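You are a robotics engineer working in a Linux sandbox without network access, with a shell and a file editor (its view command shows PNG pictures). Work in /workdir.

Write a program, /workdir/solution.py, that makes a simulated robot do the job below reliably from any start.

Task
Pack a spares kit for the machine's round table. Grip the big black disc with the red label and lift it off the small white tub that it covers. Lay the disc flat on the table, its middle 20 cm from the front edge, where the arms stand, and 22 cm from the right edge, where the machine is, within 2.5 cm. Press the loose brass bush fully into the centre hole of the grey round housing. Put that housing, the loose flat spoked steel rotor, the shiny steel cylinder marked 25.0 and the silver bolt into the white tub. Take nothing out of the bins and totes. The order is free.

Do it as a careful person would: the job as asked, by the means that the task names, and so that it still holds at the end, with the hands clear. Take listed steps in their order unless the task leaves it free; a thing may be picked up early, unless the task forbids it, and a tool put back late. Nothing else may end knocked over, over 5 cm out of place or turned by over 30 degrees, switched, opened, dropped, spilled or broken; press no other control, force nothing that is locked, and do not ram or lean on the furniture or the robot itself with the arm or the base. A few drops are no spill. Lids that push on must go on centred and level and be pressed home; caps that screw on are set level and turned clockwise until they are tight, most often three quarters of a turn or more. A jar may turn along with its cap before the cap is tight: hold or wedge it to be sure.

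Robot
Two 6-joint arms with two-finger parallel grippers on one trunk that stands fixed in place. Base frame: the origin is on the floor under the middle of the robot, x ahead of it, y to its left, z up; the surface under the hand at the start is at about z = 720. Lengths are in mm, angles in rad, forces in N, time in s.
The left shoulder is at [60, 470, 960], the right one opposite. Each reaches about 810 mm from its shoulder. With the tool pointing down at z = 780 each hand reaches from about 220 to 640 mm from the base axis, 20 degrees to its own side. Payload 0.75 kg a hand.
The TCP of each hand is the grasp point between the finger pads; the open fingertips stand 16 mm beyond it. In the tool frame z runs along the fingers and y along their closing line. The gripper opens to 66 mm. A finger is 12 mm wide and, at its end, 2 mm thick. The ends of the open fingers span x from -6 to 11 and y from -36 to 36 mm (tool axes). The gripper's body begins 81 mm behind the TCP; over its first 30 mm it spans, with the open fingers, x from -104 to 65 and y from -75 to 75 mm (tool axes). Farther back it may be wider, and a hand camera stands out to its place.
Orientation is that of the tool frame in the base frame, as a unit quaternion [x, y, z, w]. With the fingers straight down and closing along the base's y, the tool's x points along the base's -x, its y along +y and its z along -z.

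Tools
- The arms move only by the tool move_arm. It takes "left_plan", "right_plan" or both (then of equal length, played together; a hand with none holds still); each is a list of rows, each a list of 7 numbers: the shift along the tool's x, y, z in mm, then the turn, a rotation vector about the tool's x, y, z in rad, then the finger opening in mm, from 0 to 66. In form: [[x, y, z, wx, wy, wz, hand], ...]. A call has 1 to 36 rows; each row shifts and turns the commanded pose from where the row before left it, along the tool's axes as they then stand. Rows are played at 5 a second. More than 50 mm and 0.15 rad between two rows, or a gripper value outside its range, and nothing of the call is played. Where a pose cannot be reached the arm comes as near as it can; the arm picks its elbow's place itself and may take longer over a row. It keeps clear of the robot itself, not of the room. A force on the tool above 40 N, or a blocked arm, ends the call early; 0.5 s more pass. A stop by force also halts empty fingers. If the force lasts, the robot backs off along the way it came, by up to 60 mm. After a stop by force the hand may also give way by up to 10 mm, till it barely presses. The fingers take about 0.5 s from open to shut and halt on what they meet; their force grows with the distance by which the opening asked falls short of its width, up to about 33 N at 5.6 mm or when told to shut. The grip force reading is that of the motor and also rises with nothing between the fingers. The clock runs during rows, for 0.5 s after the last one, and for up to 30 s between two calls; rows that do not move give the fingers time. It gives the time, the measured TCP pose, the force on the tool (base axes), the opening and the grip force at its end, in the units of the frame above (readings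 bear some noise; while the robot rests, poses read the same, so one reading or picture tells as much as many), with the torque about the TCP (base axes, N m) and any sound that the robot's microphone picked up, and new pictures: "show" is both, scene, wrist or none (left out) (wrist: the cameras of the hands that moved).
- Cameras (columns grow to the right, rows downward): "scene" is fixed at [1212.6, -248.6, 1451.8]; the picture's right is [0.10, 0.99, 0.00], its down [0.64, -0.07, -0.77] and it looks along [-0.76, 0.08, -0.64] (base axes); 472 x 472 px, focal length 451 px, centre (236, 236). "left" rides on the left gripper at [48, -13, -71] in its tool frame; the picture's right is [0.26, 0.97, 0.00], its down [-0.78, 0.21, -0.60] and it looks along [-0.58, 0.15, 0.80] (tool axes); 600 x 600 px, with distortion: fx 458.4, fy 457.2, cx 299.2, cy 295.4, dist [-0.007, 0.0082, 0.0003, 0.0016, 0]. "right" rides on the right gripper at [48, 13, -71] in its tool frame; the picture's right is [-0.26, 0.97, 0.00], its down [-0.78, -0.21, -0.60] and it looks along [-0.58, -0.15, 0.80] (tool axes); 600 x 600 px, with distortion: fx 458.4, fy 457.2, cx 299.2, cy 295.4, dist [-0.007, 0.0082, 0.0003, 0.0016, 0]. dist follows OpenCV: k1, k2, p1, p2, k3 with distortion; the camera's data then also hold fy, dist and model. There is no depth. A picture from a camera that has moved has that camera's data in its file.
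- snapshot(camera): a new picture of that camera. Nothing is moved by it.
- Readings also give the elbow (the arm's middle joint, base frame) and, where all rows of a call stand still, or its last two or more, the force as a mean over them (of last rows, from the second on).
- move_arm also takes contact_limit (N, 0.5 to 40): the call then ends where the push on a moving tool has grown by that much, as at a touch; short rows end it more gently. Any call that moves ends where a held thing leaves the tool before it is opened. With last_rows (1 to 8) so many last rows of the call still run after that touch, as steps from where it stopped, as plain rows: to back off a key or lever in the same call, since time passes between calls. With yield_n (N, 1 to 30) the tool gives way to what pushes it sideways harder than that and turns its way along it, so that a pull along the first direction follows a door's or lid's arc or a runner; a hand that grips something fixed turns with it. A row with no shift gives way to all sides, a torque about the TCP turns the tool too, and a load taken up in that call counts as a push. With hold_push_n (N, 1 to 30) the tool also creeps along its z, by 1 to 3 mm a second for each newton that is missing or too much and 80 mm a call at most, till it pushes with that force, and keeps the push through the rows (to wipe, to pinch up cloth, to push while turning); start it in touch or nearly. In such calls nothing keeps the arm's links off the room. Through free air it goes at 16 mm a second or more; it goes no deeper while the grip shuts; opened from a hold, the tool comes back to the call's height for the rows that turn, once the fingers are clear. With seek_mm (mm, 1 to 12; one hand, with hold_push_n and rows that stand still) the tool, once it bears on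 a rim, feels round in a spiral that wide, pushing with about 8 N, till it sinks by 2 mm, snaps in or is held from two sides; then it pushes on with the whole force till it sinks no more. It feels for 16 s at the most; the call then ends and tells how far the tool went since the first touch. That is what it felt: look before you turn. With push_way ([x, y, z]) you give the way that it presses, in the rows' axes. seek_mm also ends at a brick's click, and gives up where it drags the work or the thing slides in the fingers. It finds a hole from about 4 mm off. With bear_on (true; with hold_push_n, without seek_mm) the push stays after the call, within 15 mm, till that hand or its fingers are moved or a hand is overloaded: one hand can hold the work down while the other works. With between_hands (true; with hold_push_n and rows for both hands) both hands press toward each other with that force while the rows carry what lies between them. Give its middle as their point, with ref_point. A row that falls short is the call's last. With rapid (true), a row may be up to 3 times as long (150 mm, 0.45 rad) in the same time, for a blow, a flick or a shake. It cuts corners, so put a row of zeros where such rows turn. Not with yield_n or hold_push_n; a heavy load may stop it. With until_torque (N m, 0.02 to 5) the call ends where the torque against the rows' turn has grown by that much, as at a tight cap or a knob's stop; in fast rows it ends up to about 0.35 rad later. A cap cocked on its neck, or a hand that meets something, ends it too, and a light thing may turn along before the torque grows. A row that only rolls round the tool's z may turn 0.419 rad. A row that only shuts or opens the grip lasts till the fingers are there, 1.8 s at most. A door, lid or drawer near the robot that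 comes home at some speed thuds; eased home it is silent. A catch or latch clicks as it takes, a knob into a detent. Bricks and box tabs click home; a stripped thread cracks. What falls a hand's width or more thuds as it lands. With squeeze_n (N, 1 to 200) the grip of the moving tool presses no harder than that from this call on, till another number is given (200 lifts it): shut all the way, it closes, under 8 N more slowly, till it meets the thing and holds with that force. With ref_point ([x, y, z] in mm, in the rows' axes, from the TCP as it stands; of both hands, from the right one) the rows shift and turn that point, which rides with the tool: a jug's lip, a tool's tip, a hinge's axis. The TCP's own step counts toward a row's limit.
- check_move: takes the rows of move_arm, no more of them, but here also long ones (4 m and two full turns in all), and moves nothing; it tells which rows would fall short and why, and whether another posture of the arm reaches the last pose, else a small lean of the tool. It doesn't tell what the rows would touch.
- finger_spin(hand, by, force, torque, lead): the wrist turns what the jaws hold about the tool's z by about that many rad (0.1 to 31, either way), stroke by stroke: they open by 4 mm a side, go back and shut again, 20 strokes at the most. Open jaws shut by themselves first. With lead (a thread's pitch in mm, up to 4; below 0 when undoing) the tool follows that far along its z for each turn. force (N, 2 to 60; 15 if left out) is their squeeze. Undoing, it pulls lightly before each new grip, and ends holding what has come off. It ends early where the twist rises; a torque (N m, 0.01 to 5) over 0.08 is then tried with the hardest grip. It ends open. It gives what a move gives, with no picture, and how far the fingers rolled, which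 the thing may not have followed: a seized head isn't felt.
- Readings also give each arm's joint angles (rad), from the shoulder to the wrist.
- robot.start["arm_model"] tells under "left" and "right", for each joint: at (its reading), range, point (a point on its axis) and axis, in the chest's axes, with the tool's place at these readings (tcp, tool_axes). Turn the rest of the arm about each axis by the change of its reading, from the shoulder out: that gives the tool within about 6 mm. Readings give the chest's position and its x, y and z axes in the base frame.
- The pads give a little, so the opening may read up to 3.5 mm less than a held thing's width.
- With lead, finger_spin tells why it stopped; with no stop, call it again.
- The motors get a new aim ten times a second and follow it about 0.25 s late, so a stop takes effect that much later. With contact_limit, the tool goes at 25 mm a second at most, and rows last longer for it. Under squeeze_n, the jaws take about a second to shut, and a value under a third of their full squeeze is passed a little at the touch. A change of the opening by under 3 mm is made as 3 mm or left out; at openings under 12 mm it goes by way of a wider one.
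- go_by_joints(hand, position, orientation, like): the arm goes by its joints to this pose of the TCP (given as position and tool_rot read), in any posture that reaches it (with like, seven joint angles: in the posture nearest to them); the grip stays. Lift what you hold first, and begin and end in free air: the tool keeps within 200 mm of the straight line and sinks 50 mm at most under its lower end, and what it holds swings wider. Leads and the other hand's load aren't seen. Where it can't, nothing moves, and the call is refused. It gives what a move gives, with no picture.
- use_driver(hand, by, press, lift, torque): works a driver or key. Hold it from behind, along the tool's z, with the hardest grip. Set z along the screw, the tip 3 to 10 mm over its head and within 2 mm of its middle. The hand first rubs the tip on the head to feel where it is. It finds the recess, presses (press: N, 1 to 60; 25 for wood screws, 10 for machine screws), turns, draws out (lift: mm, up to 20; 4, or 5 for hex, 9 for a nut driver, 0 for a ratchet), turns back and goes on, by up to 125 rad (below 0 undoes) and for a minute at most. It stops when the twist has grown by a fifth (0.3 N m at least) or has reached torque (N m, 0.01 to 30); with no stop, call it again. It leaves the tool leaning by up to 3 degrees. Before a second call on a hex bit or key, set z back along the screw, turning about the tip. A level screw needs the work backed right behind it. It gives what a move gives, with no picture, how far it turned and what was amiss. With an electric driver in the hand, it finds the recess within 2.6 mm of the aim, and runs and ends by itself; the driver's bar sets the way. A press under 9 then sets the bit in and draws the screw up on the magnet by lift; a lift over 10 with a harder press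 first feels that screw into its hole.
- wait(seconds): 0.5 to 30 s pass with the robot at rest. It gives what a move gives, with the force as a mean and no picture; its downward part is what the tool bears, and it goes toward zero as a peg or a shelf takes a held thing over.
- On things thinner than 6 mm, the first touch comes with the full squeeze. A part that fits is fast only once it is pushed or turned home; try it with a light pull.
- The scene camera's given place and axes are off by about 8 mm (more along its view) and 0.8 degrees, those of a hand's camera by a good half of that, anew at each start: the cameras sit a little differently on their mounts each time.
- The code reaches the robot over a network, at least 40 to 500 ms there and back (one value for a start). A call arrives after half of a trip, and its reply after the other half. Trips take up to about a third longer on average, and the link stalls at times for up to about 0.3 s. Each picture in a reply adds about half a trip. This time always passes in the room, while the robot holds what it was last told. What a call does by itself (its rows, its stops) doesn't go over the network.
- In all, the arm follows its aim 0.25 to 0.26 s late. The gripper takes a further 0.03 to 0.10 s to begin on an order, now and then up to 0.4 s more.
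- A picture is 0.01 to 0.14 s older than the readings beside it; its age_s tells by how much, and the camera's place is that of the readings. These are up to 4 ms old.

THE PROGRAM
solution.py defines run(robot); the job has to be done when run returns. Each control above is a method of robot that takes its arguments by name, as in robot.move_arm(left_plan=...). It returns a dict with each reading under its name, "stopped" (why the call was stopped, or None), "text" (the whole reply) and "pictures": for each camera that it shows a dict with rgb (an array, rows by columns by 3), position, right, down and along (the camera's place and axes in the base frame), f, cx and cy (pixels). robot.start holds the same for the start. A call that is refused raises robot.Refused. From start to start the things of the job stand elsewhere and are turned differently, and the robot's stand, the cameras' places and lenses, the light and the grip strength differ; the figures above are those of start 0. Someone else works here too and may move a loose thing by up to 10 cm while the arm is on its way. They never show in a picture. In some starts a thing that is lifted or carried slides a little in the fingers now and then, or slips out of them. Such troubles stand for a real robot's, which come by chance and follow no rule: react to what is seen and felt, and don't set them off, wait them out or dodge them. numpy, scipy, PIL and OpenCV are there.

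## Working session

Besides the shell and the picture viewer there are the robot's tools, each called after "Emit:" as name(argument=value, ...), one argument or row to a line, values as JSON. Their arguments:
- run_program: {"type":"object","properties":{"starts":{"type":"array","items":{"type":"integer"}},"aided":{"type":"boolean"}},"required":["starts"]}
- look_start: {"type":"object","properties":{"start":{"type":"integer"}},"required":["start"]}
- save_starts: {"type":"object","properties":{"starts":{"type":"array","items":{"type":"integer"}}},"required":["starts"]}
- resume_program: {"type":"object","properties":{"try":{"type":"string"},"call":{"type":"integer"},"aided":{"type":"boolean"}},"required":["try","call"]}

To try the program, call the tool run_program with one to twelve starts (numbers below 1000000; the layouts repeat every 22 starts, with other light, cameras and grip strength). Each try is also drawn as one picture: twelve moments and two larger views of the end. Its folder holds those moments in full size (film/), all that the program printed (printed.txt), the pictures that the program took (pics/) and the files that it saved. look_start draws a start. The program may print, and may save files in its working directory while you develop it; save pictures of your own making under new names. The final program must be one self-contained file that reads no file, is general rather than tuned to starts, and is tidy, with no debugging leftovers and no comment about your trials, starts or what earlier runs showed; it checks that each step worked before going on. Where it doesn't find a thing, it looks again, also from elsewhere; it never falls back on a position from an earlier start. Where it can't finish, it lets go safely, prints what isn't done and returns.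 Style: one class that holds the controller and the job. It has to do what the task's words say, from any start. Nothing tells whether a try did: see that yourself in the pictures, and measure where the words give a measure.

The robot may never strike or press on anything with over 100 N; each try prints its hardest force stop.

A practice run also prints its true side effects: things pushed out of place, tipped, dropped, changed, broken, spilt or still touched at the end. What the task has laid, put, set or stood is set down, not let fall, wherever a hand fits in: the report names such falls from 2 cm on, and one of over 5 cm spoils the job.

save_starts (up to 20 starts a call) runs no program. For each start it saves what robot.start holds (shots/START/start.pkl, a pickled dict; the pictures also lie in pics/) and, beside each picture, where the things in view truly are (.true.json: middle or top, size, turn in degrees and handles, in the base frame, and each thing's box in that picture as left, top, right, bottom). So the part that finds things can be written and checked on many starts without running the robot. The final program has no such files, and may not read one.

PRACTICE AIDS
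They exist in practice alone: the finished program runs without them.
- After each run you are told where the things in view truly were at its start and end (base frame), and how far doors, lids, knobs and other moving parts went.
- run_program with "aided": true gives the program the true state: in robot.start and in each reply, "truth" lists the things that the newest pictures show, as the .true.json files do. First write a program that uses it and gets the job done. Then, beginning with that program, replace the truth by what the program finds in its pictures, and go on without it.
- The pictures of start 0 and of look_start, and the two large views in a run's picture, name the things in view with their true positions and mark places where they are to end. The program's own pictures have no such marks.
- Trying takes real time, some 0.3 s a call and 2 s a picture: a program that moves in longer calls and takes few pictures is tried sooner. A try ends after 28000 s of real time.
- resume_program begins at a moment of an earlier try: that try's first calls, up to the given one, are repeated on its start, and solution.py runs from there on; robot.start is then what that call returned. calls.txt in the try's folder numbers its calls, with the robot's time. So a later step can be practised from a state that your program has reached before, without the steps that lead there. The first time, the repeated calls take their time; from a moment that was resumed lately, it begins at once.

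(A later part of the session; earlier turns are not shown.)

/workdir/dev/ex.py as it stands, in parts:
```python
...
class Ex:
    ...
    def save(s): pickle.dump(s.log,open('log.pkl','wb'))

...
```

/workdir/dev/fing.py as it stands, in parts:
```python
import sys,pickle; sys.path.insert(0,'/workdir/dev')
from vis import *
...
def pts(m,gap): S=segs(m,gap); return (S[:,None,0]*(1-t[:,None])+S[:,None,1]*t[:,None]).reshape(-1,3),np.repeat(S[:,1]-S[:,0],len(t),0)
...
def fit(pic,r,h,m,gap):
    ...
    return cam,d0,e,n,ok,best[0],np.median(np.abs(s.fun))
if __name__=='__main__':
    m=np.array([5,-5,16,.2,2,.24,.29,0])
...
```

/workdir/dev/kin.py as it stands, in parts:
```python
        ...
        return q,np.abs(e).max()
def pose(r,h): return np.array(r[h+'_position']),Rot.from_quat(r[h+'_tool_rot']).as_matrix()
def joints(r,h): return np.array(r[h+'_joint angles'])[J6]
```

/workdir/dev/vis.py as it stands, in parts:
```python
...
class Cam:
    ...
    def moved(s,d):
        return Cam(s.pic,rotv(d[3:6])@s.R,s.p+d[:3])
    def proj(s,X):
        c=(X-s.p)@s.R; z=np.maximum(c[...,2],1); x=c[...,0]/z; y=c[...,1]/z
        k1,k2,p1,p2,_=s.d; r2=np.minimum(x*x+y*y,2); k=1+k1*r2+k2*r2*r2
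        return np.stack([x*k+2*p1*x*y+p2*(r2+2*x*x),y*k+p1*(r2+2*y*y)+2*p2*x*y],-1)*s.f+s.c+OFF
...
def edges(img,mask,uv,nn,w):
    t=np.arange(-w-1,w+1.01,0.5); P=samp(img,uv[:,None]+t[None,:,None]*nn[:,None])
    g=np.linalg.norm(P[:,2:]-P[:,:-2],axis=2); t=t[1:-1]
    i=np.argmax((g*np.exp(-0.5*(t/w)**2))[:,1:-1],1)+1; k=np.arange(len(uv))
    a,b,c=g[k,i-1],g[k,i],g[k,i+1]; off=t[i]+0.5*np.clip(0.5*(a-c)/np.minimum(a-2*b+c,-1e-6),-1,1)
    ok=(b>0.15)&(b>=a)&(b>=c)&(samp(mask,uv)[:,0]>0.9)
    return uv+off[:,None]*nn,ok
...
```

Emit:
run_program(
  starts=[0,1,2,8,13,17],
  aided=true,
)

```text
start 0: the program ran to its end; ended at 28 s after 12 calls; force stops 0; side effects: none; picture: runs/007_start0/film.png
truly, at the start (base frame, mm): disc middle [540.0, -162.0, 773.0], turned -90.0 degrees; tall housing middle [369.0, -25.0, 735.0], turned -38.0 degrees; rotor middle [528.0, 176.0, 726.0], turned -58.0 degrees; weighing tub middle [540.0, -162.0, 750.0], turned -90.0 degrees; setting master middle [475.0, 62.0, 732.0], turned -155.0 degrees; bolt middle [365.0, -327.0, 729.0], turned 2.0 degrees; brass bush middle [430.0, -2.0, 726.0], turned -90.0 degrees; parts scale tare button middle [394.0, 263.0, 739.0], slid to -0.0 (shut 0.0, open 2.0); parts scale middle [480.0, 318.0, 729.0], turned -90.0 degrees
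truly, at the end (base frame, mm): disc middle [540.0, -162.0, 773.0], turned -90.0 degrees; tall housing middle [369.0, -25.0, 735.0], turned -38.0 degrees; rotor middle [528.0, 176.0, 726.0], turned -58.0 degrees; setting master middle [475.0, 62.0, 732.0], turned -155.0 degrees; bolt middle [365.0, -327.0, 729.0], turned 2.0 degrees; parts scale tare button middle [394.0, 263.0, 739.0], slid to -0.0 (shut 0.0, open 2.0); brass bush middle [430.0, -2.0, 726.0], turned -90.0 degrees; parts scale middle [480.0, 318.0, 729.0], turned -90.0 degrees
truly, parts that move: parts scale tare button slides from 0 (shut) to 2 (open) mm: -0 at the start, -0 to -0 on the way, -0 at the end

start 1: the program ran to its end; ended at 34 s after 12 calls; force stops 0; side effects: none; picture: runs/007_start1/film.png
truly, at the start (base frame, mm): disc middle [592.0, -100.0, 773.0], turned -90.0 degrees; stores table top [520.0, -150.0, 720.0], turned -90.0 degrees; tall housing middle [377.0, -123.0, 735.0], turned -162.0 degrees; rotor middle [657.0, 174.0, 726.0], turned -120.0 degrees; weighing tub middle [592.0, -100.0, 750.0], turned -90.0 degrees; setting master middle [536.0, 125.0, 732.0], turned 164.0 degrees; bolt middle [451.0, -191.0, 729.0], turned 65.0 degrees; brass bush middle [482.0, 60.0, 726.0], turned -90.0 degrees; parts scale tare button middle [446.0, 325.0, 739.0], slid to -0.0 (shut 0.0, open 2.0)
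truly, at the end (base frame, mm): disc middle [592.0, -100.0, 773.0], turned -90.0 degrees; stores table top [520.0, -150.0, 720.0], turned -90.0 degrees; tall housing middle [377.0, -123.0, 735.0], turned -162.0 degrees; rotor middle [657.0, 174.0, 726.0], turned -120.0 degrees; weighing tub middle [592.0, -100.0, 750.0], turned -90.0 degrees; setting master middle [536.0, 125.0, 732.0], turned 164.0 degrees; bolt middle [451.0, -191.0, 729.0], turned 65.0 degrees; brass bush middle [482.0, 60.0, 726.0], turned -90.0 degrees; parts scale middle [532.0, 380.0, 729.0], turned -90.0 degrees
truly, parts that move: parts scale tare button slides from 0 (shut) to 2 (open) mm: -0 at the start, -0 to -0 on the way, -0 at the end

start 2: the program ran to its end; ended at 28 s after 12 calls; force stops 0; side effects: none; picture: runs/007_start2/film.png
truly, at the start (base frame, mm): disc middle [522.0, 0.0, 773.0], turned -90.0 degrees; stores table top [320.0, -50.0, 720.0], turned -90.0 degrees; tall housing middle [324.0, 77.0, 735.0], turned -18.0 degrees; rotor middle [323.0, 299.0, 726.0], turned 15.0 degrees; weighing tub middle [522.0, 0.0, 750.0], turned -90.0 degrees; setting master middle [495.0, 266.0, 732.0], turned 134.0 degrees; bolt middle [402.0, 32.0, 729.0], turned -117.0 degrees; brass bush middle [412.0, 160.0, 726.0], turned -90.0 degrees; rotor middle [718.0, -90.0, 730.0], turned -65.0 degrees; parts scale tare button middle [376.0, 425.0, 739.0], slid to -0.0 (shut 0.0, open 2.0); bin middle [750.0, -90.0, 800.0], turned -90.0 degrees; rotor middle [718.0, -150.0, 730.0], turned -40.0 degrees
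truly, at the end (base frame, mm): disc middle [522.0, 0.0, 773.0], turned -90.0 degrees; stores table top [320.0, -50.0, 720.0], turned -90.0 degrees; tall housing middle [324.0, 77.0, 735.0], turned -18.0 degrees; rotor middle [323.0, 299.0, 726.0], turned 15.0 degrees; weighing tub middle [522.0, 0.0, 750.0], turned -90.0 degrees; setting master middle [495.0, 266.0, 732.0], turned 134.0 degrees; bolt middle [402.0, 32.0, 729.0], turned -117.0 degrees; brass bush middle [412.0, 160.0, 726.0], turned -90.0 degrees; parts scale tare button middle [376.0, 425.0, 739.0], slid to -0.0 (shut 0.0, open 2.0); parts scale middle [462.0, 480.0, 729.0], turned -90.0 degrees
truly, parts that move: parts scale tare button slides from 0 (shut) to 2 (open) mm: -0 at the start, -0 to -0 on the way, -0 at the end

start 8: the program ran to its end; ended at 27 s after 12 calls; force stops 0; side effects: none; picture: runs/007_start8/film.png
truly, at the start (base frame, mm): disc middle [440.0, -90.0, 773.0], turned -90.0 degrees; tall housing middle [289.0, -19.0, 735.0], turned 138.0 degrees; rotor middle [348.0, 164.0, 726.0], turned 98.0 degrees; weighing tub middle [440.0, -90.0, 750.0], turned -90.0 degrees; setting master middle [469.0, 108.0, 732.0], turned 115.0 degrees; bolt middle [244.0, -104.0, 729.0], turned 123.0 degrees; brass bush middle [330.0, 70.0, 726.0], turned -90.0 degrees; parts scale tare button middle [294.0, 335.0, 739.0], slid to -0.0 (shut 0.0, open 2.0)
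truly, at the end (base frame, mm): disc middle [440.0, -90.0, 773.0], turned -90.0 degrees; tall housing middle [289.0, -19.0, 735.0], turned 138.0 degrees; rotor middle [348.0, 164.0, 726.0], turned 98.0 degrees; weighing tub middle [440.0, -90.0, 750.0], turned -90.0 degrees; setting master middle [469.0, 108.0, 732.0], turned 115.0 degrees; bolt middle [244.0, -104.0, 729.0], turned 123.0 degrees; brass bush middle [330.0, 70.0, 726.0], turned -90.0 degrees; parts scale tare button middle [294.0, 335.0, 739.0], slid to -0.0 (shut 0.0, open 2.0); parts scale middle [380.0, 390.0, 729.0], turned -90.0 degrees
truly, parts that move: parts scale tare button slides from 0 (shut) to 2 (open) mm: -0 at the start, -0 to -0 on the way, -0 at the end

start 13: the program ran to its end; ended at 31 s after 12 calls; force stops 0; side effects: none; picture: runs/007_start13/film.png
truly, at the start (base frame, mm): disc middle [540.0, -146.0, 773.0], turned -90.0 degrees; tall housing middle [491.0, -12.0, 735.0], turned 90.0 degrees; rotor middle [583.0, 143.0, 726.0], turned -102.0 degrees; weighing tub middle [540.0, -146.0, 750.0], turned -90.0 degrees; setting master middle [547.0, 62.0, 732.0], turned 171.0 degrees; bolt middle [399.0, -317.0, 729.0], turned -79.0 degrees; brass bush middle [430.0, 14.0, 726.0], turned -90.0 degrees; parts scale tare button middle [394.0, 279.0, 739.0], slid to -0.0 (shut 0.0, open 2.0); parts scale middle [480.0, 334.0, 729.0], turned -90.0 degrees
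truly, at the end (base frame, mm): disc middle [540.0, -146.0, 773.0], turned -90.0 degrees; tall housing middle [491.0, -12.0, 735.0], turned 90.0 degrees; rotor middle [583.0, 143.0, 726.0], turned -102.0 degrees; weighing tub middle [540.0, -146.0, 750.0], turned -90.0 degrees; setting master middle [547.0, 62.0, 732.0], turned 171.0 degrees; bolt middle [399.0, -317.0, 729.0], turned -79.0 degrees; parts scale tare button middle [394.0, 279.0, 739.0], slid to -0.0 (shut 0.0, open 2.0); brass bush middle [430.0, 14.0, 726.0], turned -90.0 degrees; parts scale middle [480.0, 334.0, 729.0], turned -90.0 degrees
truly, parts that move: parts scale tare button slides from 0 (shut) to 2 (open) mm: -0 at the start, -0 to -0 on the way, -0 at the end

start 17: the program ran to its end; ended at 28 s after 12 calls; force stops 0; side effects: none; picture: runs/007_start17/film.png
truly, at the start (base frame, mm): disc middle [521.0, 0.0, 773.0], turned -90.0 degrees; stores table top [320.0, -50.0, 720.0], turned -90.0 degrees; tall housing middle [260.0, 100.0, 735.0], turned 147.0 degrees; rotor middle [402.0, 344.0, 726.0], turned 144.0 degrees; weighing tub middle [521.0, 0.0, 750.0], turned -90.0 degrees; setting master middle [489.0, 295.0, 732.0], turned -71.0 degrees; bolt middle [269.0, 3.0, 729.0], turned -136.0 degrees; parts scale tare button middle [375.0, 425.0, 739.0], slid to -0.0 (shut 0.0, open 2.0); parts scale middle [461.0, 480.0, 729.0], turned -90.0 degrees; brass bush middle [411.0, 160.0, 726.0], turned -90.0 degrees; machine cleaner bottle trigger middle [800.0, 439.0, 900.0], turned to -0.0 degrees (shut 0.0, open 20.0); machine cleaner bottle middle [800.0, 408.0, 832.0], turned -90.0 degrees; tote middle [785.0, 175.0, 815.0], turned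 -90.0 degrees; hand brush middle [720.0, 600.0, 759.0], turned -85.0 degrees
truly, at the end (base frame, mm): disc middle [521.0, 0.0, 773.0], turned -90.0 degrees; stores table top [320.0, -50.0, 720.0], turned -90.0 degrees; tall housing middle [260.0, 100.0, 735.0], turned 147.0 degrees; rotor middle [402.0, 344.0, 726.0], turned 144.0 degrees; bolt middle [269.0, 3.0, 729.0], turned -136.0 degrees; brass bush middle [411.0, 160.0, 726.0], turned -90.0 degrees; parts scale middle [461.0, 480.0, 729.0], turned -90.0 degrees
truly, parts that move: parts scale tare button slides from 0 (shut) to 2 (open) mm: -0 at the start, -0 to -0 on the way, -0 at the end; machine cleaner bottle trigger turns from 0 (shut) to 20 (open) degrees: -0 at the start, -0 to -0 on the way, -0 at the end
```

```bash
cd /workdir; grep -c UNREACH runs/007_*/out.txt; grep -h SHORT runs/007_*/out.txt | head -3; python3 - <<'E'
import pickle,numpy as np
from PIL import Image
W=Image.new('RGB',(7*270,3*270))
for j,s in enumerate([1,8,17]):
    L=pickle.load(open(f'runs/007_start{s}/log.pkl','rb')); i=0
    for h,r in L[1:]:
        if r['tag']=='s': W.paste(Image.fromarray(r['pictures'][h]['rgb']).resize((270,270),Image.LANCZOS),(270*i,270*j)); i+=1
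W.save('tmp/a.png')
E
cat > tmp/t3.py <<'E'
import sys,glob; sys.path.insert(0,'dev')
import fing
from fing import *
from scipy.optimize._numdiff import approx_derivative
old=fing.segs
fing.segs=lambda m,gap=66: old(m[:8],gap+2*m[8])
m=np.array([7.5,-2.2,18.4,.343,2.5,.21,.41,.09,0]); F=[]; k=0
for f in sorted(glob.glob('runs/007_*/log.pkl')):
    L=pickle.load(open(f,'rb'))
    for hh in('left','right'):
        for h,r in L[1:]:
            if h==hh and h in r['pictures']:
                g=r[h+'_finger_gap']; o=fit(r['pictures'][h],r,h,m,g)
                if o[4].sum()>35: F.append((k,g,*o))
        k+=1
for s in range(40):
    r=pickle.load(open(f'shots/{s}/start.pkl','rb'))
    if s in(0,1,2,8,13,17): continue
    for h in('left','right'):
        o=fit(r['pictures'][h],r,h,m,66)
        if o[4].sum()>35: F.append((k,66,*o)); k+=1
print(len(F),k,sorted(set(round(f[1]) for f in F)))
def res(x):
    out=[]; D=x[9:].reshape(-1,6)
    for j,g,cam,d0,e,n,ok,_,_ in F: out.append(((cam.moved(D[j]).proj(fing.pts(x[:9],g)[0])-e)*n).sum(1)*ok/0.3)
    return np.r_[np.concatenate(out),(D/[3,3,3,.005,.005,.005]).ravel()]
from scipy.sparse import lil_matrix
sp=lil_matrix((60*len(F)+6*k,9+6*k)); sp[:,:9]=1; x=np.r_[m,np.zeros(6*k)]
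for i,f in enumerate(F): sp[60*i:60*i+60,9+6*f[0]:15+6*f[0]]=1; x[9+6*f[0]:15+6*f[0]]=f[3]
for i in range(6*k): sp[60*len(F)+i,9+i]=1
for it in range(10):
    r0=res(x); w=1/(1+(r0/2)**2)**.25
    J=approx_derivative(res,x,method='2-point',sparsity=sp,abs_step=1e-5).toarray()*w[:,None]; x=x-np.linalg.solve(J.T@J+1e-6*np.eye(len(x)),J.T@(r0*w))
print(x[:9].round(3).tolist(),np.median(np.abs(r0))*.3, np.sqrt(np.diag(np.linalg.inv(J.T@J)))[:9]); D=x[9:].reshape(-1,6); print(D[:,:3].mean(0),D[:,:3].std(0),np.degrees(D[:,3:].std(0)))
E
python3 tmp/t3.py
```

```text
runs/007_start0/out.txt:0
runs/007_start1/out.txt:0
runs/007_start13/out.txt:0
runs/007_start17/out.txt:0
runs/007_start2/out.txt:0
runs/007_start8/out.txt:0
83 57 [20, 30, 40, 66]
[8.257, -1.743, 16.971, 0.349, 1.553, 0.206, 0.424, 0.093, 0.03] 0.10602437525157639 [0.42 0.42 0.43 0.   0.08 0.   0.   0.   0.01]
[-0.09  0.12  0.12] [3.37 2.95 4.22] [0.51 0.25 0.55]
```

View /workdir/tmp/a.png

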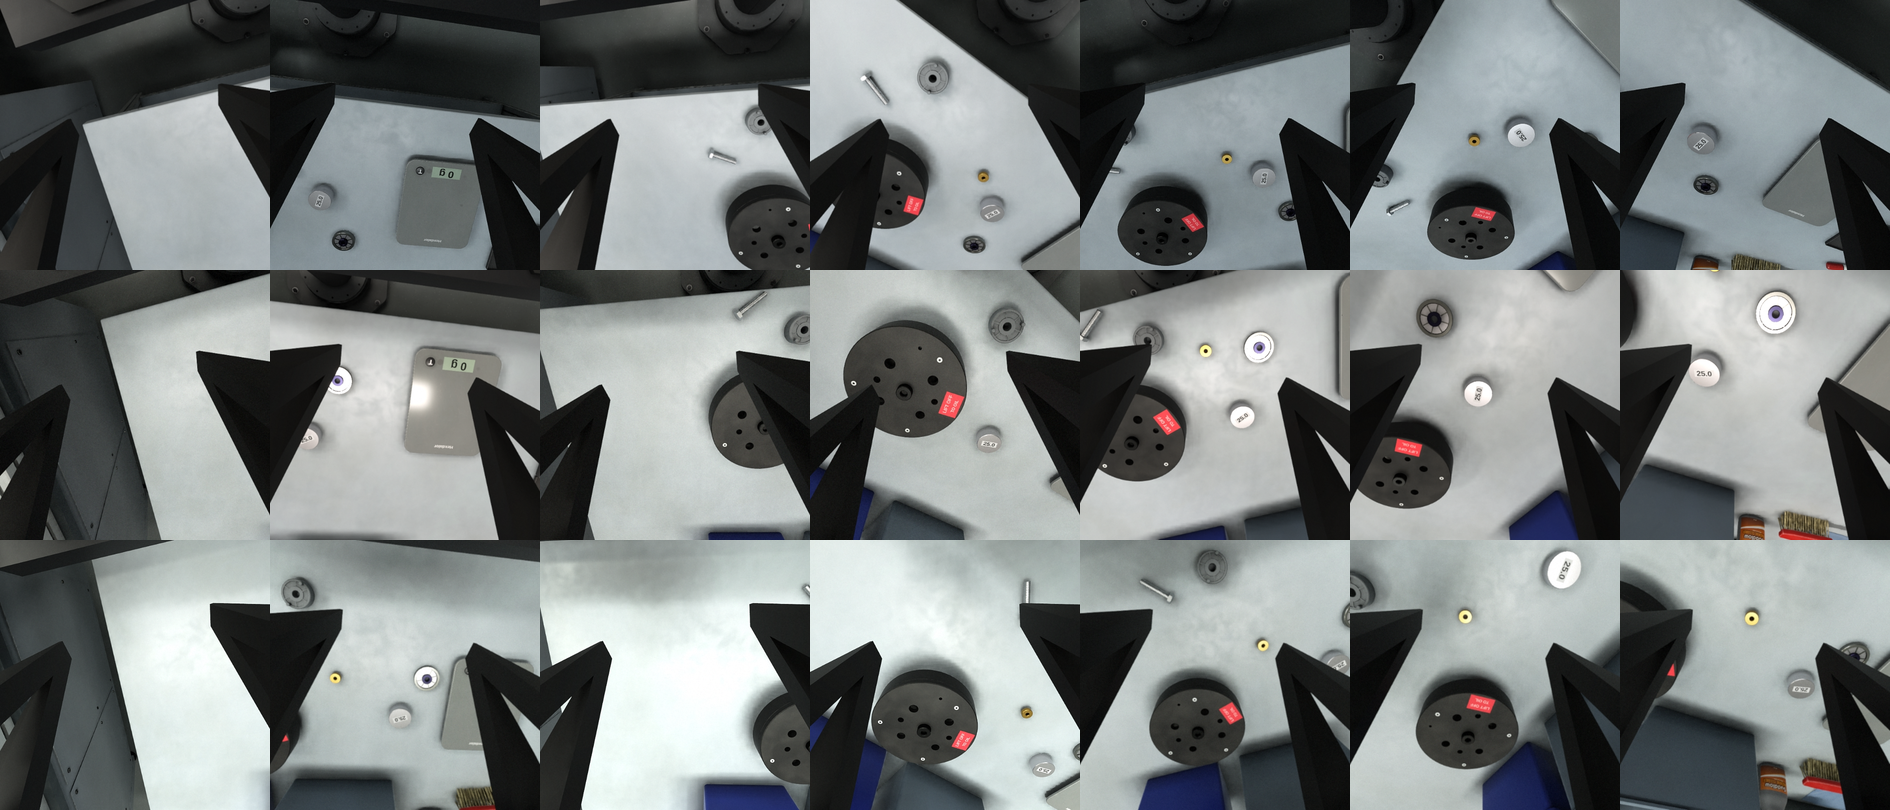

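```bash
cd /workdir; mkdir -p src; cat > src/a_geometry.py <<'E'
"""Packs a spares kit: uncovers the tub, presses the bush into the housing and fills the tub.

The arms are soft and their readings are off by degrees, so everything is measured with the
hand cameras. The fingers' outline tells where a camera sits on its hand, the round parts on
the table tell the errors of the joints, and each grip is aimed anew from close by.
Lengths are in mm and angles in rad, in the base frame.
"""
from types import SimpleNamespace as Record

import cv2
import numpy as np
from scipy.spatial.transform import Rotation

HANDS = ("left", "right")
JOINTS = [0, 1, 3, 4, 5, 6]
UP = np.array([0.0, 0.0, 1.0])
TABLE = 720.0
OPEN = 66.0

# A finger in the tool frame: the middle of its end, half its width and its thickness there,
# and by how much its near, far, inner and outer sides flare per mm behind the end.
TIP = np.array([3.3, 0.0, 17.0])
TIP_HALF, TIP_THICK = 5.0, 1.55
FLARE_NEAR, FLARE_FAR, FLARE_IN, FLARE_OUT = 0.206, 0.349, 0.093, 0.424


# ---------------------------------------------------------------- geometry

def turn(vector):
    return cv2.Rodrigues(np.asarray(vector, float))[0]


def turn_vector(matrix):
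    return Rotation.from_matrix(matrix).as_rotvec()


def skew(v):
    return np.array([[0, -v[2], v[1]], [v[2], 0, -v[0]], [-v[1], v[0], 0]])


def heading(angle):
    """Level unit vector(s) at this angle from the x axis."""
    return np.stack([np.cos(angle), np.sin(angle), np.zeros_like(angle)], -1)


def bearing(vector):
    return float(np.arctan2(vector[1], vector[0]))


def wrap(angle, period=2 * np.pi):
    return (angle + period / 2) % period - period / 2


def span(a, b):
    """Level distance between two points."""
    return float(np.hypot(a[0] - b[0], a[1] - b[1]))


def at_height(point, height):
    return np.array([point[0], point[1], TABLE + height])


def tool_down(yaw, lean=0.0, toward=None):
    """Fingers down, the camera facing yaw, the tips swung by lean toward a bearing."""
    toward = yaw if toward is None else toward
    return turn(lean * heading(toward - np.pi / 2)) @ turn(yaw * UP) @ np.diag([-1.0, 1.0, -1.0])


def forward(arm, q):
    """Position and axes of the tool at these joint angles, and the Jacobian."""
    rot, shift, axes, points = np.eye(3), np.zeros(3), [], []
    for axis, point, angle in zip(arm.axes, arm.points, q - arm.q_model):
        axes.append(rot @ axis)
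        points.append(rot @ point + shift)
        step = turn(axis * angle)
        shift, rot = shift + rot @ (point - step @ point), rot @ step
    p = rot @ arm.p_model + shift
    axes = np.array(axes)
    return p, rot @ arm.rot_model, np.vstack([np.cross(axes, p - np.array(points)).T, axes.T])


def inverse(arm, p, rot, q):
    """Joint angles near q that give this tool pose, or None."""
    weight = np.array([1, 1, 1, 200, 200, 200.0])
    for _ in range(40):
        p_now, rot_now, jac = forward(arm, q)
        error = np.r_[p - p_now, turn_vector(rot @ rot_now.T)] * weight
        if np.abs(error).max() < 0.01:
            return q
        jac = jac * weight[:, None]
        step = jac.T @ np.linalg.solve(jac @ jac.T + 4 * np.eye(6), error)
        q = q + step * min(1.0, 0.3 / np.abs(step).max())
    return None


def project(view, points):
    c = (points - view.p) @ view.rot
    depth = np.maximum(c[..., 2], 1.0)
    x, y = c[..., 0] / depth, c[..., 1] / depth
    k1, k2, p1, p2 = view.dist[:4]
    r2 = np.minimum(x * x + y * y, 2.0)
    k = 1 + k1 * r2 + k2 * r2 * r2
    return np.stack([x * k + 2 * p1 * x * y + p2 * (r2 + 2 * x * x),
                     y * k + p1 * (r2 + 2 * y * y) + 2 * p2 * x * y], -1) * view.f + view.centre


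def sample(image, uv):
    """Bilinear values of an image at points, zero outside it."""
    flat = uv.reshape(-1, 2).astype(np.float32)
    grid = np.resize(flat, (len(flat) // 512 + 1, 512, 2))
    values = cv2.remap(image, grid[..., 0], grid[..., 1], cv2.INTER_LINEAR)
    return values.reshape(-1, *image.shape[2:])[:len(flat)].reshape(uv.shape[:-1] + image.shape[2:])


E
cat > src/b_vision.py <<'E'
# ---------------------------------------------------------------- outlines

# Round things: the height of the face that is matched, the outer radius, and the circles that
# show as (radius, height, side); side 1 is the half toward the camera, -1 the other, 0 all.
SHAPES = {
    "disc": Record(top=71.0, radius=90.0, circles=[(90, 70.5, -1), (90, 70.5, 1), (90, 25, 1)]),
    "housing": Record(top=20.0, radius=24.0,
                      circles=[(24, 19.6, -1), (24, 19.6, 1), (24, 0.3, 1), (6, 20, 0)]),
    "bush": Record(top=12.5, radius=10.5, circles=[(10.5, 12.2, -1), (10.5, 7.2, 1), (3.2, 12.6, 0)]),
    "cylinder": Record(top=25.0, radius=24.0, circles=[(23.9, 24.8, -1), (23.9, 24.8, 1)]),
    "rotor": Record(top=9.5, radius=27.0, circles=[(26.8, 9.2, -1), (21.8, 9.5, 0), (9.6, 12, -1)]),
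    "bolt": Record(top=7.0, radius=30.0, circles=None),
    "tub": Record(top=60.0, radius=72.0, circles=None),
}


def segment(start, end, count):
    """Points along a line, and its direction at each."""
    start, end = np.array(start, float), np.array(end, float)
    way = (end - start) / np.linalg.norm(end - start)
    return start + np.linspace(0.08, 0.92, count)[:, None] * (end - start), np.tile(way, (count, 1))


def joined(parts):
    return np.vstack([p for p, _ in parts]), np.vstack([t for _, t in parts])


def round_outline(circles, eye):
    parts = []
    for radius, height, side in circles:
        out = heading(np.linspace(0, 2 * np.pi, int(24 + 1.5 * radius), endpoint=False))
        points = radius * out + height * UP
        sight = eye - points
        facing = (out * sight).sum(1) / np.linalg.norm(sight, axis=1)
        shown = facing > 0.05 if side > 0 else facing < 0.05 if side < 0 else np.isfinite(facing)
        parts.append((points[shown], np.cross(UP, out[shown])))
    return joined(parts)


def bolt_outline(eye):
    """The bolt lies along x, its head toward -x, and rests on its head and its end."""
    head, neck, end = np.array([[-29, 0, 8.6], [-22, 0, 8.3], [29, 0, 5.0]])
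    side = np.cross(end - head, eye - neck)
    side /= np.linalg.norm(side)
    parts = [segment(end - 4 * side, end + 4 * side, 4), segment(head - 8 * side, head + 8 * side, 6)]
    for s in (side, -side):
        parts += [segment(neck + 4.8 * s, end + 4.8 * s, 20), segment(head + 9.2 * s, neck + 9.2 * s, 4),
                  segment(neck + 6 * s, neck + 9 * s, 2)]
    return joined(parts)


def tub_outline():
    parts = []
    for angle in np.arange(4) * np.pi / 2:
        out, along = heading(angle), heading(angle + np.pi / 2)
        middle = 55 * out + 60 * UP
        parts.append(segment(middle - 45 * along, middle + 45 * along, 20))
    return joined(parts)


def outline(kind, base, yaw, eye):
    """Points and tangents of a thing's edges as seen from eye; base is the middle of its foot."""
    rot = turn(yaw * UP)
    eye = (eye - base) @ rot
    if kind == "bolt":
        points, tangents = bolt_outline(eye)
    elif kind == "tub":
        points, tangents = tub_outline()
    else:
        points, tangents = round_outline(SHAPES[kind].circles, eye)
    return points @ rot.T + base, tangents @ rot.T


def finger_corners(gap, side, back):
    """Corners of a finger's section so far behind its end: near and far inner, far and near outer."""
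    near, far = TIP[0] + TIP_HALF + FLARE_NEAR * back, TIP[0] - TIP_HALF - FLARE_FAR * back
    inner, outer = gap / 2 + FLARE_IN * back, gap / 2 + TIP_THICK + FLARE_OUT * back
    return np.array([[x, side * y, TIP[2] - back]
                     for x, y in ((near, inner), (far, inner), (far, outer), (near, outer))])


def finger_outline(gap):
    parts = []
    for side in (-1, 1):
        end, root = finger_corners(gap, side, 0), finger_corners(gap, side, 30)
        for a, b in ((end[0], end[1]), (end[1], root[1]), (root[3], end[3])):
            parts.append(segment(*(a, b)[::-side], 10))
    return joined(parts)


# ---------------------------------------------------------------- edges

def image_normals(view, points, tangents):
    uv = project(view, points)
    along = project(view, points + 0.05 * tangents) - uv
    along /= np.linalg.norm(along, axis=1, keepdims=True) + 1e-9
    return uv, np.c_[along[:, 1], -along[:, 0]]


def find_edges(view, uv, normals, reach):
    """How far along each normal the nearest strong edge lies, and whether there is one."""
    steps = np.arange(-np.ceil(reach) - 1, np.ceil(reach) + 1.1, 0.5)
    profile = sample(view.smooth, uv[:, None] + steps[None, :, None] * normals[:, None])
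    slope = np.linalg.norm(profile[:, 2:] - profile[:, :-2], axis=2)
    steps = steps[1:-1]
    peak = (slope[:, 1:-1] >= slope[:, :-2]) & (slope[:, 1:-1] >= slope[:, 2:])
    merit = np.sqrt(slope[:, 1:-1]) * peak * np.exp(-0.5 * (steps[1:-1] / reach) ** 2)
    row, best = np.arange(len(uv)), merit.argmax(1) + 1
    a, b, c = slope[row, best - 1], slope[row, best], slope[row, best + 1]
    offset = steps[best] + 0.25 * np.clip((a - c) / np.minimum(a - 2 * b + c, -1e-9), -2, 2)
    return offset, (merit.max(1) > 0) & (b > 1.5 * view.grain)


def fit_edges(view, model, x, steps, prior, reaches, usable):
    """Moves the parameters x until the model's outline lies on the picture's edges.

    model(x) gives points and tangents, and prior is the weight that holds x where it began.
    Returns x, its covariance, and the shares of the outline that are in view and that fit.
    """
    start = x
    for reach in reaches:
        points, tangents = model(x, None)
        uv, normals = image_normals(view, points, tangents)
        offset, found = find_edges(view, uv, normals, reach)
        in_view = usable(uv, normals)
        jac = np.stack([((project(view, model(x + d, x)[0]) - uv) * normals).sum(1) / d.sum()
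                        for d in np.diag(steps)], 1)
        change = np.zeros(len(x))
        for scale in (reach, reach / 2, reach / 4, reach / 4):
            miss = offset - jac @ change
            weight = (found & in_view) / (1 + (miss / max(scale, 0.6)) ** 2) ** 2
            normal = jac.T @ (jac * weight[:, None]) + prior
            change = np.linalg.solve(normal, jac.T @ (weight * offset) + prior @ (start - x))
        x = x + change
    fits = found & in_view & (np.abs(offset - jac @ change) < max(1.2, reaches[-1] / 2))
    return x, np.linalg.inv(normal), in_view.mean(), fits.sum() / max(in_view.sum(), 1)


def fit_mount(view, gap):
    """Where a camera sits in the tool frame, by the fingers' outline: a shift, or None.

    The view is given in the tool frame, at the camera's nominal place.
    """
    points, tangents = finger_outline(gap)
    normals = image_normals(view, points, tangents)[1]
    grid = np.mgrid[-14:14.1:0.8, -14:14.1:0.8, -14:14.1:2].reshape(3, -1).T @ view.rot.T
    uv = project(view, points[::2] - grid[:, None])
    outside, inside = (sample(view.grey, uv + s * normals[::2]) for s in (4, -4))
    shift = grid[np.clip(np.log((outside + 0.05) / (inside + 0.05)), -0.7, 0.7).mean(1).argmax()]
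    shift, _, in_view, fit = fit_edges(
        view, lambda x, _: (points - x, tangents), shift, [0.1] * 3, np.eye(3) / 100, (6, 3, 2),
        lambda uv, n: (sample(view.grey, uv + 5 * n) > 0.45) & (sample(view.grey, uv - 5 * n) < 0.45))
    return Record(shift=shift, merit=in_view * fit)


def refine(view, kind, base, yaw, slack, height_slack):
    """Fits a thing's outline to the picture from a guess that may be off by slack."""
    def model(x, seen_as):
        eye = view.p if seen_as is None else x[:3] + turn((x[3] - seen_as[3]) * UP) @ (view.p - seen_as[:3])
        return outline(kind, x[:3], x[3], eye)

    top = base + SHAPES[kind].top * UP
    scale = view.f[0] / max((top - view.p) @ view.rot[:, 2], 40.0)
    last = max(1.5, 0.6 * scale)
    reaches = np.geomspace(max(slack * scale, last), last, 4)
    prior = np.diag([1e-4, 1e-4, 4 / height_slack ** 2, 1.0 if SHAPES[kind].circles is None else 1e6])
    x, cov, in_view, fit = fit_edges(view, model, np.r_[base, yaw], [0.1, 0.1, 0.1, 0.002], prior,
                                     reaches, lambda uv, n: sample(view.free, uv) > 0.9)
    return Record(kind=kind, base=x[:3], yaw=x[3], cov=cov[:3, :3], in_view=in_view, fit=fit, scale=scale)


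# ---------------------------------------------------------------- finding things

def make_view(picture):
    """A picture prepared for matching, its colours scaled so that the table is about 1."""
    rgb = picture["rgb"].astype(np.float32)
    few = rgb[::4, ::4].reshape(-1, 3)
    bright = few[few.sum(1) >= np.percentile(few.sum(1), 70)]
    colour = rgb / np.maximum(np.median(bright, axis=0), 30)
    smooth = cv2.GaussianBlur(np.sqrt(colour + 0.05), (0, 0), 0.9)
    grey = cv2.GaussianBlur(colour.mean(2), (0, 0), 0.9)
    slope = np.linalg.norm(smooth[::4, 1::4] - smooth[::4, :-1:4], axis=2)
    return Record(colour=colour, smooth=smooth, grey=grey,
                  grain=max(float(np.median(slope[grey[::4, :-1:4] > 0.6])), 0.002) + 0.001,
                  f=np.array([picture["f"], picture.get("fy", picture["f"])]),
                  centre=np.array([picture["cx"], picture["cy"]]), dist=picture.get("dist", np.zeros(5)))


def finger_free(view, gap):
    """1 where the picture isn't hidden by the fingers. The view is given in the tool frame."""
    free = np.ones(view.grey.shape, np.uint8)
    for side in (-1, 1):
        corners = np.vstack([finger_corners(gap, side, back) for back in (0, 62)])
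        cv2.fillConvexPoly(free, cv2.convexHull(project(view, corners).round().astype(np.int32)), 0)
    return cv2.erode(free, np.ones((9, 9), np.uint8), borderValue=0).astype(np.float32)


def plan_view(view, middle, reach, height, step):
    """The picture laid onto a level plane: rows run along x and columns along y."""
    ticks = np.arange(-reach, reach + step / 2, step)
    points = np.stack(np.broadcast_arrays(middle[0] + ticks[:, None], middle[1] + ticks, TABLE + height), -1)
    sight = points - view.p
    uv = project(view, points).astype(np.float32)
    scale = view.f[0] / np.linalg.norm(sight, axis=2)
    steep = (-sight[..., 2] * scale / view.f[0] > 0.4) & (sight @ view.rot[:, 2] > 20)
    blur = 0.5 * step * view.f[0] / max(view.p[2] - TABLE - height, 60)
    smooth = cv2.GaussianBlur(view.smooth, (0, 0), blur) if blur > 0.8 else view.smooth
    return Record(points=points, step=step, pixels=scale * step,
                  image=cv2.remap(smooth, uv, None, cv2.INTER_LINEAR, borderMode=cv2.BORDER_REPLICATE),
                  free=cv2.remap(view.free, uv, None, cv2.INTER_LINEAR) * steep)


def edge_field(plan, grain):
    """Direction of the edges as cos and sin of twice their angle, and their strength, at most 1."""
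    gx, gy = (cv2.Sobel(plan.image, -1, *d) / 8 for d in ((0, 1), (1, 0)))
    strength = (gx * gx + gy * gy).sum(2)
    norm = plan.free / (strength + (3 * grain * np.minimum(plan.pixels, 1.5)) ** 2)
    fields = (gx * gx - gy * gy).sum(2), 2 * (gx * gy).sum(2), strength
    return [(f * norm).astype(np.float32) for f in fields]


def outline_response(fields, points, tangents, step):
    """At each place of a plan view, how well the edges there follow this outline."""
    half = int(np.abs(points[:, :2]).max() / step) + 4
    rows, cols = (points[:, :2] / step + half).round().astype(int).T
    angle = 2 * np.arctan2(tangents[:, 0], -tangents[:, 1])
    response = 0
    for field, value in zip(fields, (np.cos(angle), np.sin(angle))):
        kernel = np.zeros((2 * half + 1,) * 2, np.float32)
        np.add.at(kernel, (rows, cols), value / len(points))
        response = response + cv2.filter2D(field, -1, cv2.GaussianBlur(kernel, (0, 0), 0.7),
                                           borderType=cv2.BORDER_CONSTANT)
    return response


def candidates(view, kind, middle, reach, sizes):
    """The places within reach of middle where the edges look most like this thing from above."""
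    shape = SHAPES[kind]
    step = 3.0 if kind == "disc" else 1.5 if kind == "tub" or reach > 200 and kind != "bush" else 1.0
    plan = plan_view(view, middle, reach + shape.radius, shape.top, step)
    fields = edge_field(plan, view.grain)
    if shape.circles:
        rings = {(r, shape.top, 0) for r, height, _ in shape.circles if abs(height - shape.top) < 3}
        tries = [(s, 0.0, round_outline([(r * s, h, 0) for r, h, _ in rings], 1e4 * UP)) for s in sizes]
    else:
        yaws = np.arange(0, 2 * np.pi, np.pi / 18) if kind == "bolt" else np.arange(0, np.pi / 2, np.pi / 36)
        tries = [(1.0, yaw, outline(kind, np.zeros(3), yaw, 1e4 * UP)) for yaw in yaws]
    responses = np.array([outline_response(fields, *lines, step) for _, _, lines in tries])
    best = responses.max(0) * (np.linalg.norm(plan.points[..., :2] - middle[:2], axis=2) <= reach)
    found = []
    for _ in range(5):
        row, col = np.unravel_index(best.argmax(), best.shape)
        if best[row, col] < 0.15:
            break
        size, yaw, _ = tries[responses[:, row, col].argmax()]
        top = view.p + (plan.points[row, col] - view.p) / size
        found.append((top - shape.top * UP, yaw))
        cv2.circle(best, (int(col), int(row)), int(0.6 * shape.radius / step), 0, -1)
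    return found


def ring_colours(view, base, height, radii):
    """Colours on level rings round a point, where they are in view."""
    points = base + height * UP + np.array(radii)[:, None, None] * heading(np.linspace(0, 2 * np.pi, 36))
    uv = project(view, points.reshape(-1, 3))
    colours = sample(view.colour, uv)[sample(view.free, uv) > 0.9]
    return colours if len(colours) else np.full((1, 3), np.nan)


def yellowness(colours):
    return (np.minimum(colours[..., 0], colours[..., 1]) - colours[..., 2]) / (colours.sum(-1) + 0.1)


def blueness(colours):
    return (colours[..., 2] - colours[..., 1]) / (colours.sum(-1) + 0.1)


def redness(colours):
    return (colours[..., 0] - colours[..., 1:].max(-1)) / (colours.sum(-1) + 0.1)


E
cat > dev/vtest.py <<'E'
import sys,pickle,glob,time,json
exec(open('/workdir/src/a_geometry.py').read()+open('/workdir/src/b_vision.py').read())
np.set_printoptions(suppress=True,linewidth=200,precision=2)
NAME={'disc':'disc','housing':'tall housing','bush':'brass bush','cylinder':'setting master','rotor':'rotor','bolt':'bolt','tub':'weighing tub'}
def rawview(r,h,mount=None):
    pic=r['pictures'][h]; v=make_view(pic); p=np.array(r[h+'_position']); R=Rotation.from_quat(r[h+'_tool_rot']).as_matrix()
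    Rc=Rotation.from_matrix(np.array([pic['right'],pic['down'],pic['along']]).T).as_matrix()
    v.rot=R.T@Rc; v.p=R.T@(pic['position']-p); gap=r[h+'_finger_gap']
    m=fit_mount(v,gap) if mount is None else mount
    v.p=v.p+m.shift; v.free=finger_free(v,gap); v.p=p+R@v.p; v.rot=Rc; v.mount=m
    return v
def dataset():
    for f in sorted(glob.glob('/workdir/runs/007_*/log.pkl')):
        L=pickle.load(open(f,'rb'))
        for i,(h,r) in enumerate(L):
            if i and r['tag']=='s': yield f.split('/')[-2]+':%d'%i,r,h,r['truth']
    for s in range(40):
        r=pickle.load(open(f'/workdir/shots/{s}/start.pkl','rb'))
        for h in HANDS: yield f's{s}{h[0]}',r,h,json.load(open(f'/workdir/shots/{s}/pics/000_{h}.true.json'))['things']
if __name__=='__main__':
    rows=[]
    for tag,r,h,truth in dataset():
        t0=time.time(); v=rawview(r,h); t1=time.time()
        T={}
        for t in truth:
            if 'centre' in t and t['centre'][0]<700: T[t['name']]=t
        for kind in ['disc','housing','bush','cylinder','rotor','bolt']:
            for base,yaw in candidates(v,kind,np.array([450,0.,720]),400,(0.92,1,1.08)):
                s=refine(v,kind,base,yaw,3,20); b=s.base
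                who=[k for k,n in NAME.items() if n in T and k!='tub' and span(T[n]['centre'],b)<(60 if k==kind else 35)]
                top=SHAPES[kind].top; R=SHAPES[kind].radius
                rc=lambda rr:ring_colours(v,b,top,rr)
                ft=dict(c=np.median(rc([1,2]).mean(1)),m=np.median(rc([7,8]).mean(1)),o=np.median(rc([15,18]).mean(1)),y=np.median(yellowness(rc([6,8]))),b=np.median(blueness(rc([6,8]))),
                  out=np.median(ring_colours(v,b,0,[R+18,R+24]).mean(1)),lo=np.percentile(rc(np.arange(1,14)).mean(1),3),hi=np.percentile(rc(np.arange(1,14)).mean(1),80),red=np.mean(redness(rc([66,74,82]))>.2),d=np.median(rc([30,45,60]).mean(1)))
                rows.append(dict(tag=tag,kind=kind,who=who,base=b,yaw=s.yaw,inv=s.in_view,fit=s.fit,uv=project(v,b+top*UP),**ft))
        rows.append(dict(tag=tag,kind='mount',shift=v.mount.shift,merit=v.mount.merit,grain=v.grain))
    print(t1-t0,time.time()-t1)
    pickle.dump(rows,open('/workdir/tmp/cands.pkl','wb'))
E
time python3 dev/vtest.py 2>&1 | tail; cat > tmp/t4.py <<'E'
import pickle,numpy as np
np.set_printoptions(suppress=True,linewidth=200,precision=2)
R=pickle.load(open('tmp/cands.pkl','rb'))
for r in R:
    if r['kind']=='mount' and r['tag'].startswith(('007_start0','007_start1:')): print(r['tag'],r['shift'],round(r['merit'],2),round(r['grain'],4))
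for kind in ['disc','housing','bush','cylinder','rotor','bolt']:
    pos=[r for r in R if r['kind']==kind and kind in r['who'] and r['inv']>.7 and r['fit']>.6]; print(kind,len(pos))
    for k in ['fit','c','m','o','y','b','out','lo','hi','red','d']: print('  ',k,np.nanpercentile([r[k] for r in pos],[2,10,50,90,98]),end='')
    print()
E
python3 tmp/t4.py
```

```text
0.05346322059631348 1.9290454387664795
007_start0:1 [ 2.57  2.48 -6.84] 0.32 0.0034
007_start0:5 [1.02 4.91 0.07] 0.33 0.003
007_start0:6 [ 2.98  2.17 -5.19] 0.67 0.0034
007_start0:7 [  4.67   1.25 -10.74] 0.33 0.0035
007_start0:9 [ 0.47  4.38 -0.37] 0.6 0.003
007_start0:10 [-0.08  4.03 -0.66] 0.72 0.003
007_start0:11 [ 1.15  5.4  -1.08] 0.97 0.003
007_start1:1 [ 2.81 -4.37  7.83] 0.38 0.003
007_start1:5 [2.09 0.05 5.92] 0.72 0.0036
007_start1:6 [ 2.63 -4.49  7.54] 0.83 0.003
007_start1:7 [ 2.91 -4.03  7.67] 0.57 0.003
007_start1:9 [ 2.53 -0.41  6.09] 0.7 0.0034
007_start1:10 [ 2.7  -0.97  6.16] 0.83 0.0033
007_start1:11 [1.66 0.04 5.8 ] 0.95 0.0033
disc 18
   fit [0.61 0.61 0.76 0.94 0.95]   c [0.01 0.01 0.12 0.19 0.22]   m [0.01 0.02 0.06 0.21 0.23]   o [0.18 0.21 0.24 0.3  0.33]   y [-0.01 -0.    0.01  0.02  0.02]   b [-0.02 -0.02 -0.01 -0.   -0.  ]   out [0.65 0.71 0.83 0.93 0.95]   lo [0.   0.   0.01 0.01 0.14]   hi [0.11 0.12 0.17 0.25 0.27]   red [0.   0.   0.07 0.11 0.14]   d [0.21 0.24 0.26 0.31 0.34]
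housing 29
   fit [0.62 0.72 0.87 0.94 0.95]   c [0.03 0.03 0.05 0.16 0.25]   m [0.54 0.59 0.66 0.74 0.75]   o [0.49 0.55 0.62 0.69 0.7 ]   y [-0.01 -0.    0.    0.    0.01]   b [-0.01 -0.   -0.    0.    0.01]   out [0.85 0.87 0.97 1.02 1.04]   lo [0.01 0.01 0.03 0.06 0.1 ]   hi [0.55 0.6  0.67 0.74 0.75]   red [0.   0.   0.   0.   0.02]   d [0.78 0.82 0.95 1.01 1.03]
bush 68
   fit [0.65 0.71 0.91 1.   1.  ]   c [0.03 0.04 0.1  0.19 0.24]   m [0.53 0.65 1.07 1.29 1.36]   o [0.59 0.76 0.9  0.97 0.99]   y [-0.    0.    0.12  0.18  0.19]   b [-0.19 -0.18 -0.12 -0.    0.  ]   out [0.73 0.89 1.   1.04 1.1 ]   lo [0.01 0.03 0.08 0.18 0.22]   hi [0.61 0.66 1.07 1.29 1.36]   red [0. 0. 0. 0. 0.]   d [0.88 0.93 1.   1.04 1.09]
cylinder 103
   fit [0.63 0.66 0.9  1.   1.  ]   c [0.68 0.71 0.86 1.12 1.25]   m [0.72 0.78 0.98 1.19 1.28]   o [0.61 0.65 0.8  1.17 1.35]   y [-0.    0.    0.    0.01  0.01]   b [-0.01 -0.01 -0.   -0.    0.  ]   out [0.82 0.87 0.94 0.99 1.02]   lo [0.34 0.39 0.59 0.66 0.69]   hi [0.78 0.88 1.07 1.24 1.35]   red [0. 0. 0. 0. 0.]   d [0.85 0.87 0.93 0.98 0.99]
rotor 57
   fit [0.6  0.61 0.7  0.86 0.9 ]   c [0.02 0.03 0.29 0.52 0.65]   m [0.07 0.09 0.26 0.78 0.95]   o [0.32 0.44 0.92 1.35 1.41]   y [-0.15 -0.15 -0.13 -0.01  0.  ]   b [-0.    0.01  0.13  0.15  0.15]   out [0.86 0.88 0.98 1.03 1.05]   lo [0.01 0.02 0.04 0.21 0.41]   hi [0.15 0.21 0.73 1.32 1.39]   red [0. 0. 0. 0. 0.]   d [0.85 0.87 0.96 1.02 1.03]
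bolt 25
   fit [0.61 0.61 0.76 0.86 0.9 ]   c [0.3  0.43 0.63 0.91 0.99]   m [0.35 0.54 0.72 0.79 0.89]   o [0.35 0.63 0.87 0.97 0.99]   y [-0.02 -0.01 -0.    0.    0.  ]   b [-0.   -0.    0.    0.01  0.01]   out [0.72 0.84 1.   1.06 1.07]   lo [0.1  0.21 0.43 0.53 0.56]   hi [0.52 0.66 0.93 1.   1.03]   red [0. 0. 0. 0. 0.]   d [0.63 0.81 0.99 1.06 1.06]
real	4m15.784s
user	4m6.168s
sys	0m10.113s
```

```bash
cd /workdir; cat > src/c_classify.py <<'E'
def looks_right(view, seen):
    """Whether a fitted outline has the colours of the thing that was looked for."""
    shape = SHAPES[seen.kind]
    if seen.in_view < 0.6 or seen.fit < (0.5 if seen.kind in ("rotor", "disc", "bush") else 0.58):
        return False

    def rings(*radii, height=shape.top):
        return ring_colours(view, seen.base, height, radii)

    def level(colours):
        return np.median(colours.mean(1))

    if seen.kind == "disc":
        return level(rings(30, 50, 75)) < 0.5
    if seen.kind == "tub":
        return True
    if not level(rings(shape.radius + 16, shape.radius + 22, height=0)) > 0.55:
        return False
    if seen.kind == "bush":
        return np.median(yellowness(rings(6, 8))) > 0.05 and level(rings(0.5, 1.5)) < 0.75 * level(rings(6, 8))
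    if seen.kind == "rotor":
        return np.median(blueness(rings(6, 7.5, height=12))) > 0.05 > np.median(blueness(rings(16, 24)))
    if seen.kind == "housing":
        face, hole = rings(14, 16, 18, 22), rings(1, 2.5)
        return (0.3 < level(face) < 0.88 and abs(np.median(blueness(rings(8, 10)))) < 0.04
                and level(hole) < 0.55 * level(rings(8, 10)))
    if seen.kind == "cylinder":
        print_levels = rings(*range(2, 14)).mean(1)
        return (level(rings(1, 3, 5)) > 0.5 and np.median(np.abs(blueness(rings(6, 18)))) < 0.04
                and 0.12 < np.percentile(print_levels, 3) < 0.8 * np.percentile(print_levels, 80))
    along, across = heading(seen.yaw), heading(seen.yaw + np.pi / 2)
    shank = seen.base + 7 * UP + np.linspace(-18, 26, 23)[:, None, None] * along
    on, beside = (sample(view.colour, project(view, shank + np.array(offsets)[:, None] * across)).reshape(-1, 3)
                  for offsets in ((-4.5, -3, -1, 1, 3, 4.5), (-20, -16, 16, 20)))
    return (0.25 < level(on) and np.percentile(on.mean(1), 20) < 0.85 * level(beside)
            and np.median(np.abs(blueness(on))) < 0.04 and np.percentile(beside.mean(1), 30) > 0.55)


def detect(view, kind, middle, reach, height_slack):
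    """The best match for a thing on the table within reach of middle, or None."""
    sizes = (0.92, 1.0, 1.08) if height_slack > 10 else (1.0,)
    best = None
    for base, yaw in candidates(view, kind, middle, reach, sizes):
        seen = refine(view, kind, base, yaw, 6 if kind == "disc" else 2.5, height_slack)
        if looks_right(view, seen) and (best is None or seen.fit > best.fit + 0.05):
            best = seen
    return best


E
cat > dev/vtest2.py <<'E'
import sys; sys.path.insert(0,'/workdir/dev')
from vtest import *
exec(open('/workdir/src/c_classify.py').read())
from multiprocessing import Pool
cv2.setNumThreads(1)
def crop(v,rgb,uv,r,s,label):
    im=rgb.copy(); k=160/(2*r); M=np.array([[k,0,80-k*uv[0]],[0,k,80-k*uv[1]]]); im=cv2.warpAffine(im,M,(160,160),flags=cv2.INTER_CUBIC)
    if s is not None:
        for u in project(v,outline(s.kind,s.base,s.yaw,v.p)[0]): cv2.circle(im,tuple(int(x) for x in M@[*u,1]),0,(255,0,0))
    cv2.putText(im,label,(2,10),0,.35,(255,255,0)); return im
def one(a):
    tag,r,h,truth=a; v=rawview(r,h); out=[]; rgb=r['pictures'][h]['rgb']
    T={t['name']:t for t in truth if 'centre' in t and t['centre'][0]<700}
    for kind in ['disc','housing','bush','cylinder','rotor','bolt']:
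        s=detect(v,kind,np.array([450,0.,720]),400,20); t=T.get(NAME[kind]); vis=False
        if t and 'box' in t:
            b=t['box']; vis=min(b)>3 and max(b)<597 and v.free[b[1]:b[3],b[0]:b[2]].mean()>.93
        if s is not None:
            good=t is not None and span(t['centre'],s.base)<70 and (kind!='bolt' or abs(wrap(s.yaw-np.radians(t['yaw'])))<.3)
            out.append(('ok' if good else 'fp',kind,crop(v,rgb,project(v,s.base+SHAPES[kind].top*UP),(SHAPES[kind].radius*1.3+8)*s.scale,s,f'{tag[-10:]} {kind[:4]} {s.fit:.2f}')))
        elif vis: out.append(('miss',kind,crop(v,rgb,np.array([b[0]+b[2],b[1]+b[3]])/2,max(b[2]-b[0],b[3]-b[1])*.8,None,f'{tag[-10:]} {kind[:4]} miss')))
    return out
def sheet(ims,f,cols=10):
    ims=ims+[np.zeros_like(ims[0])]*(-len(ims)%cols); cv2.imwrite(f,np.vstack([np.hstack(ims[i:i+cols]) for i in range(0,len(ims),cols)])[...,::-1])
if __name__=='__main__':
    with Pool(2) as P: O=sum(P.imap(one,dataset()),[])
    from collections import Counter
    print(sorted(Counter(o[:2] for o in O).items()))
    pickle.dump(O,open('/workdir/tmp/O.pkl','wb'))
    sheet([o[2] for o in O if o[0]=='fp'][:20]+[o[2] for o in O if o[0]=='miss'][:30]+[o[2] for o in O if o[:2]==('ok','bolt')][:10],'/workdir/tmp/a.png')
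E
time python3 dev/vtest2.py 2>&1 | grep -v Warn | tail -5
```

```text
[(('fp', 'bolt'), 34), (('fp', 'cylinder'), 2), (('fp', 'disc'), 4), (('fp', 'housing'), 2), (('fp', 'rotor'), 1), (('miss', 'bolt'), 7), (('miss', 'bush'), 9), (('miss', 'housing'), 2), (('ok', 'bolt'), 17), (('ok', 'bush'), 51), (('ok', 'cylinder'), 62), (('ok', 'disc'), 42), (('ok', 'housing'), 36), (('ok', 'rotor'), 54)]
real	1m56.980s
user	3m41.090s
sys	0m9.782s
```

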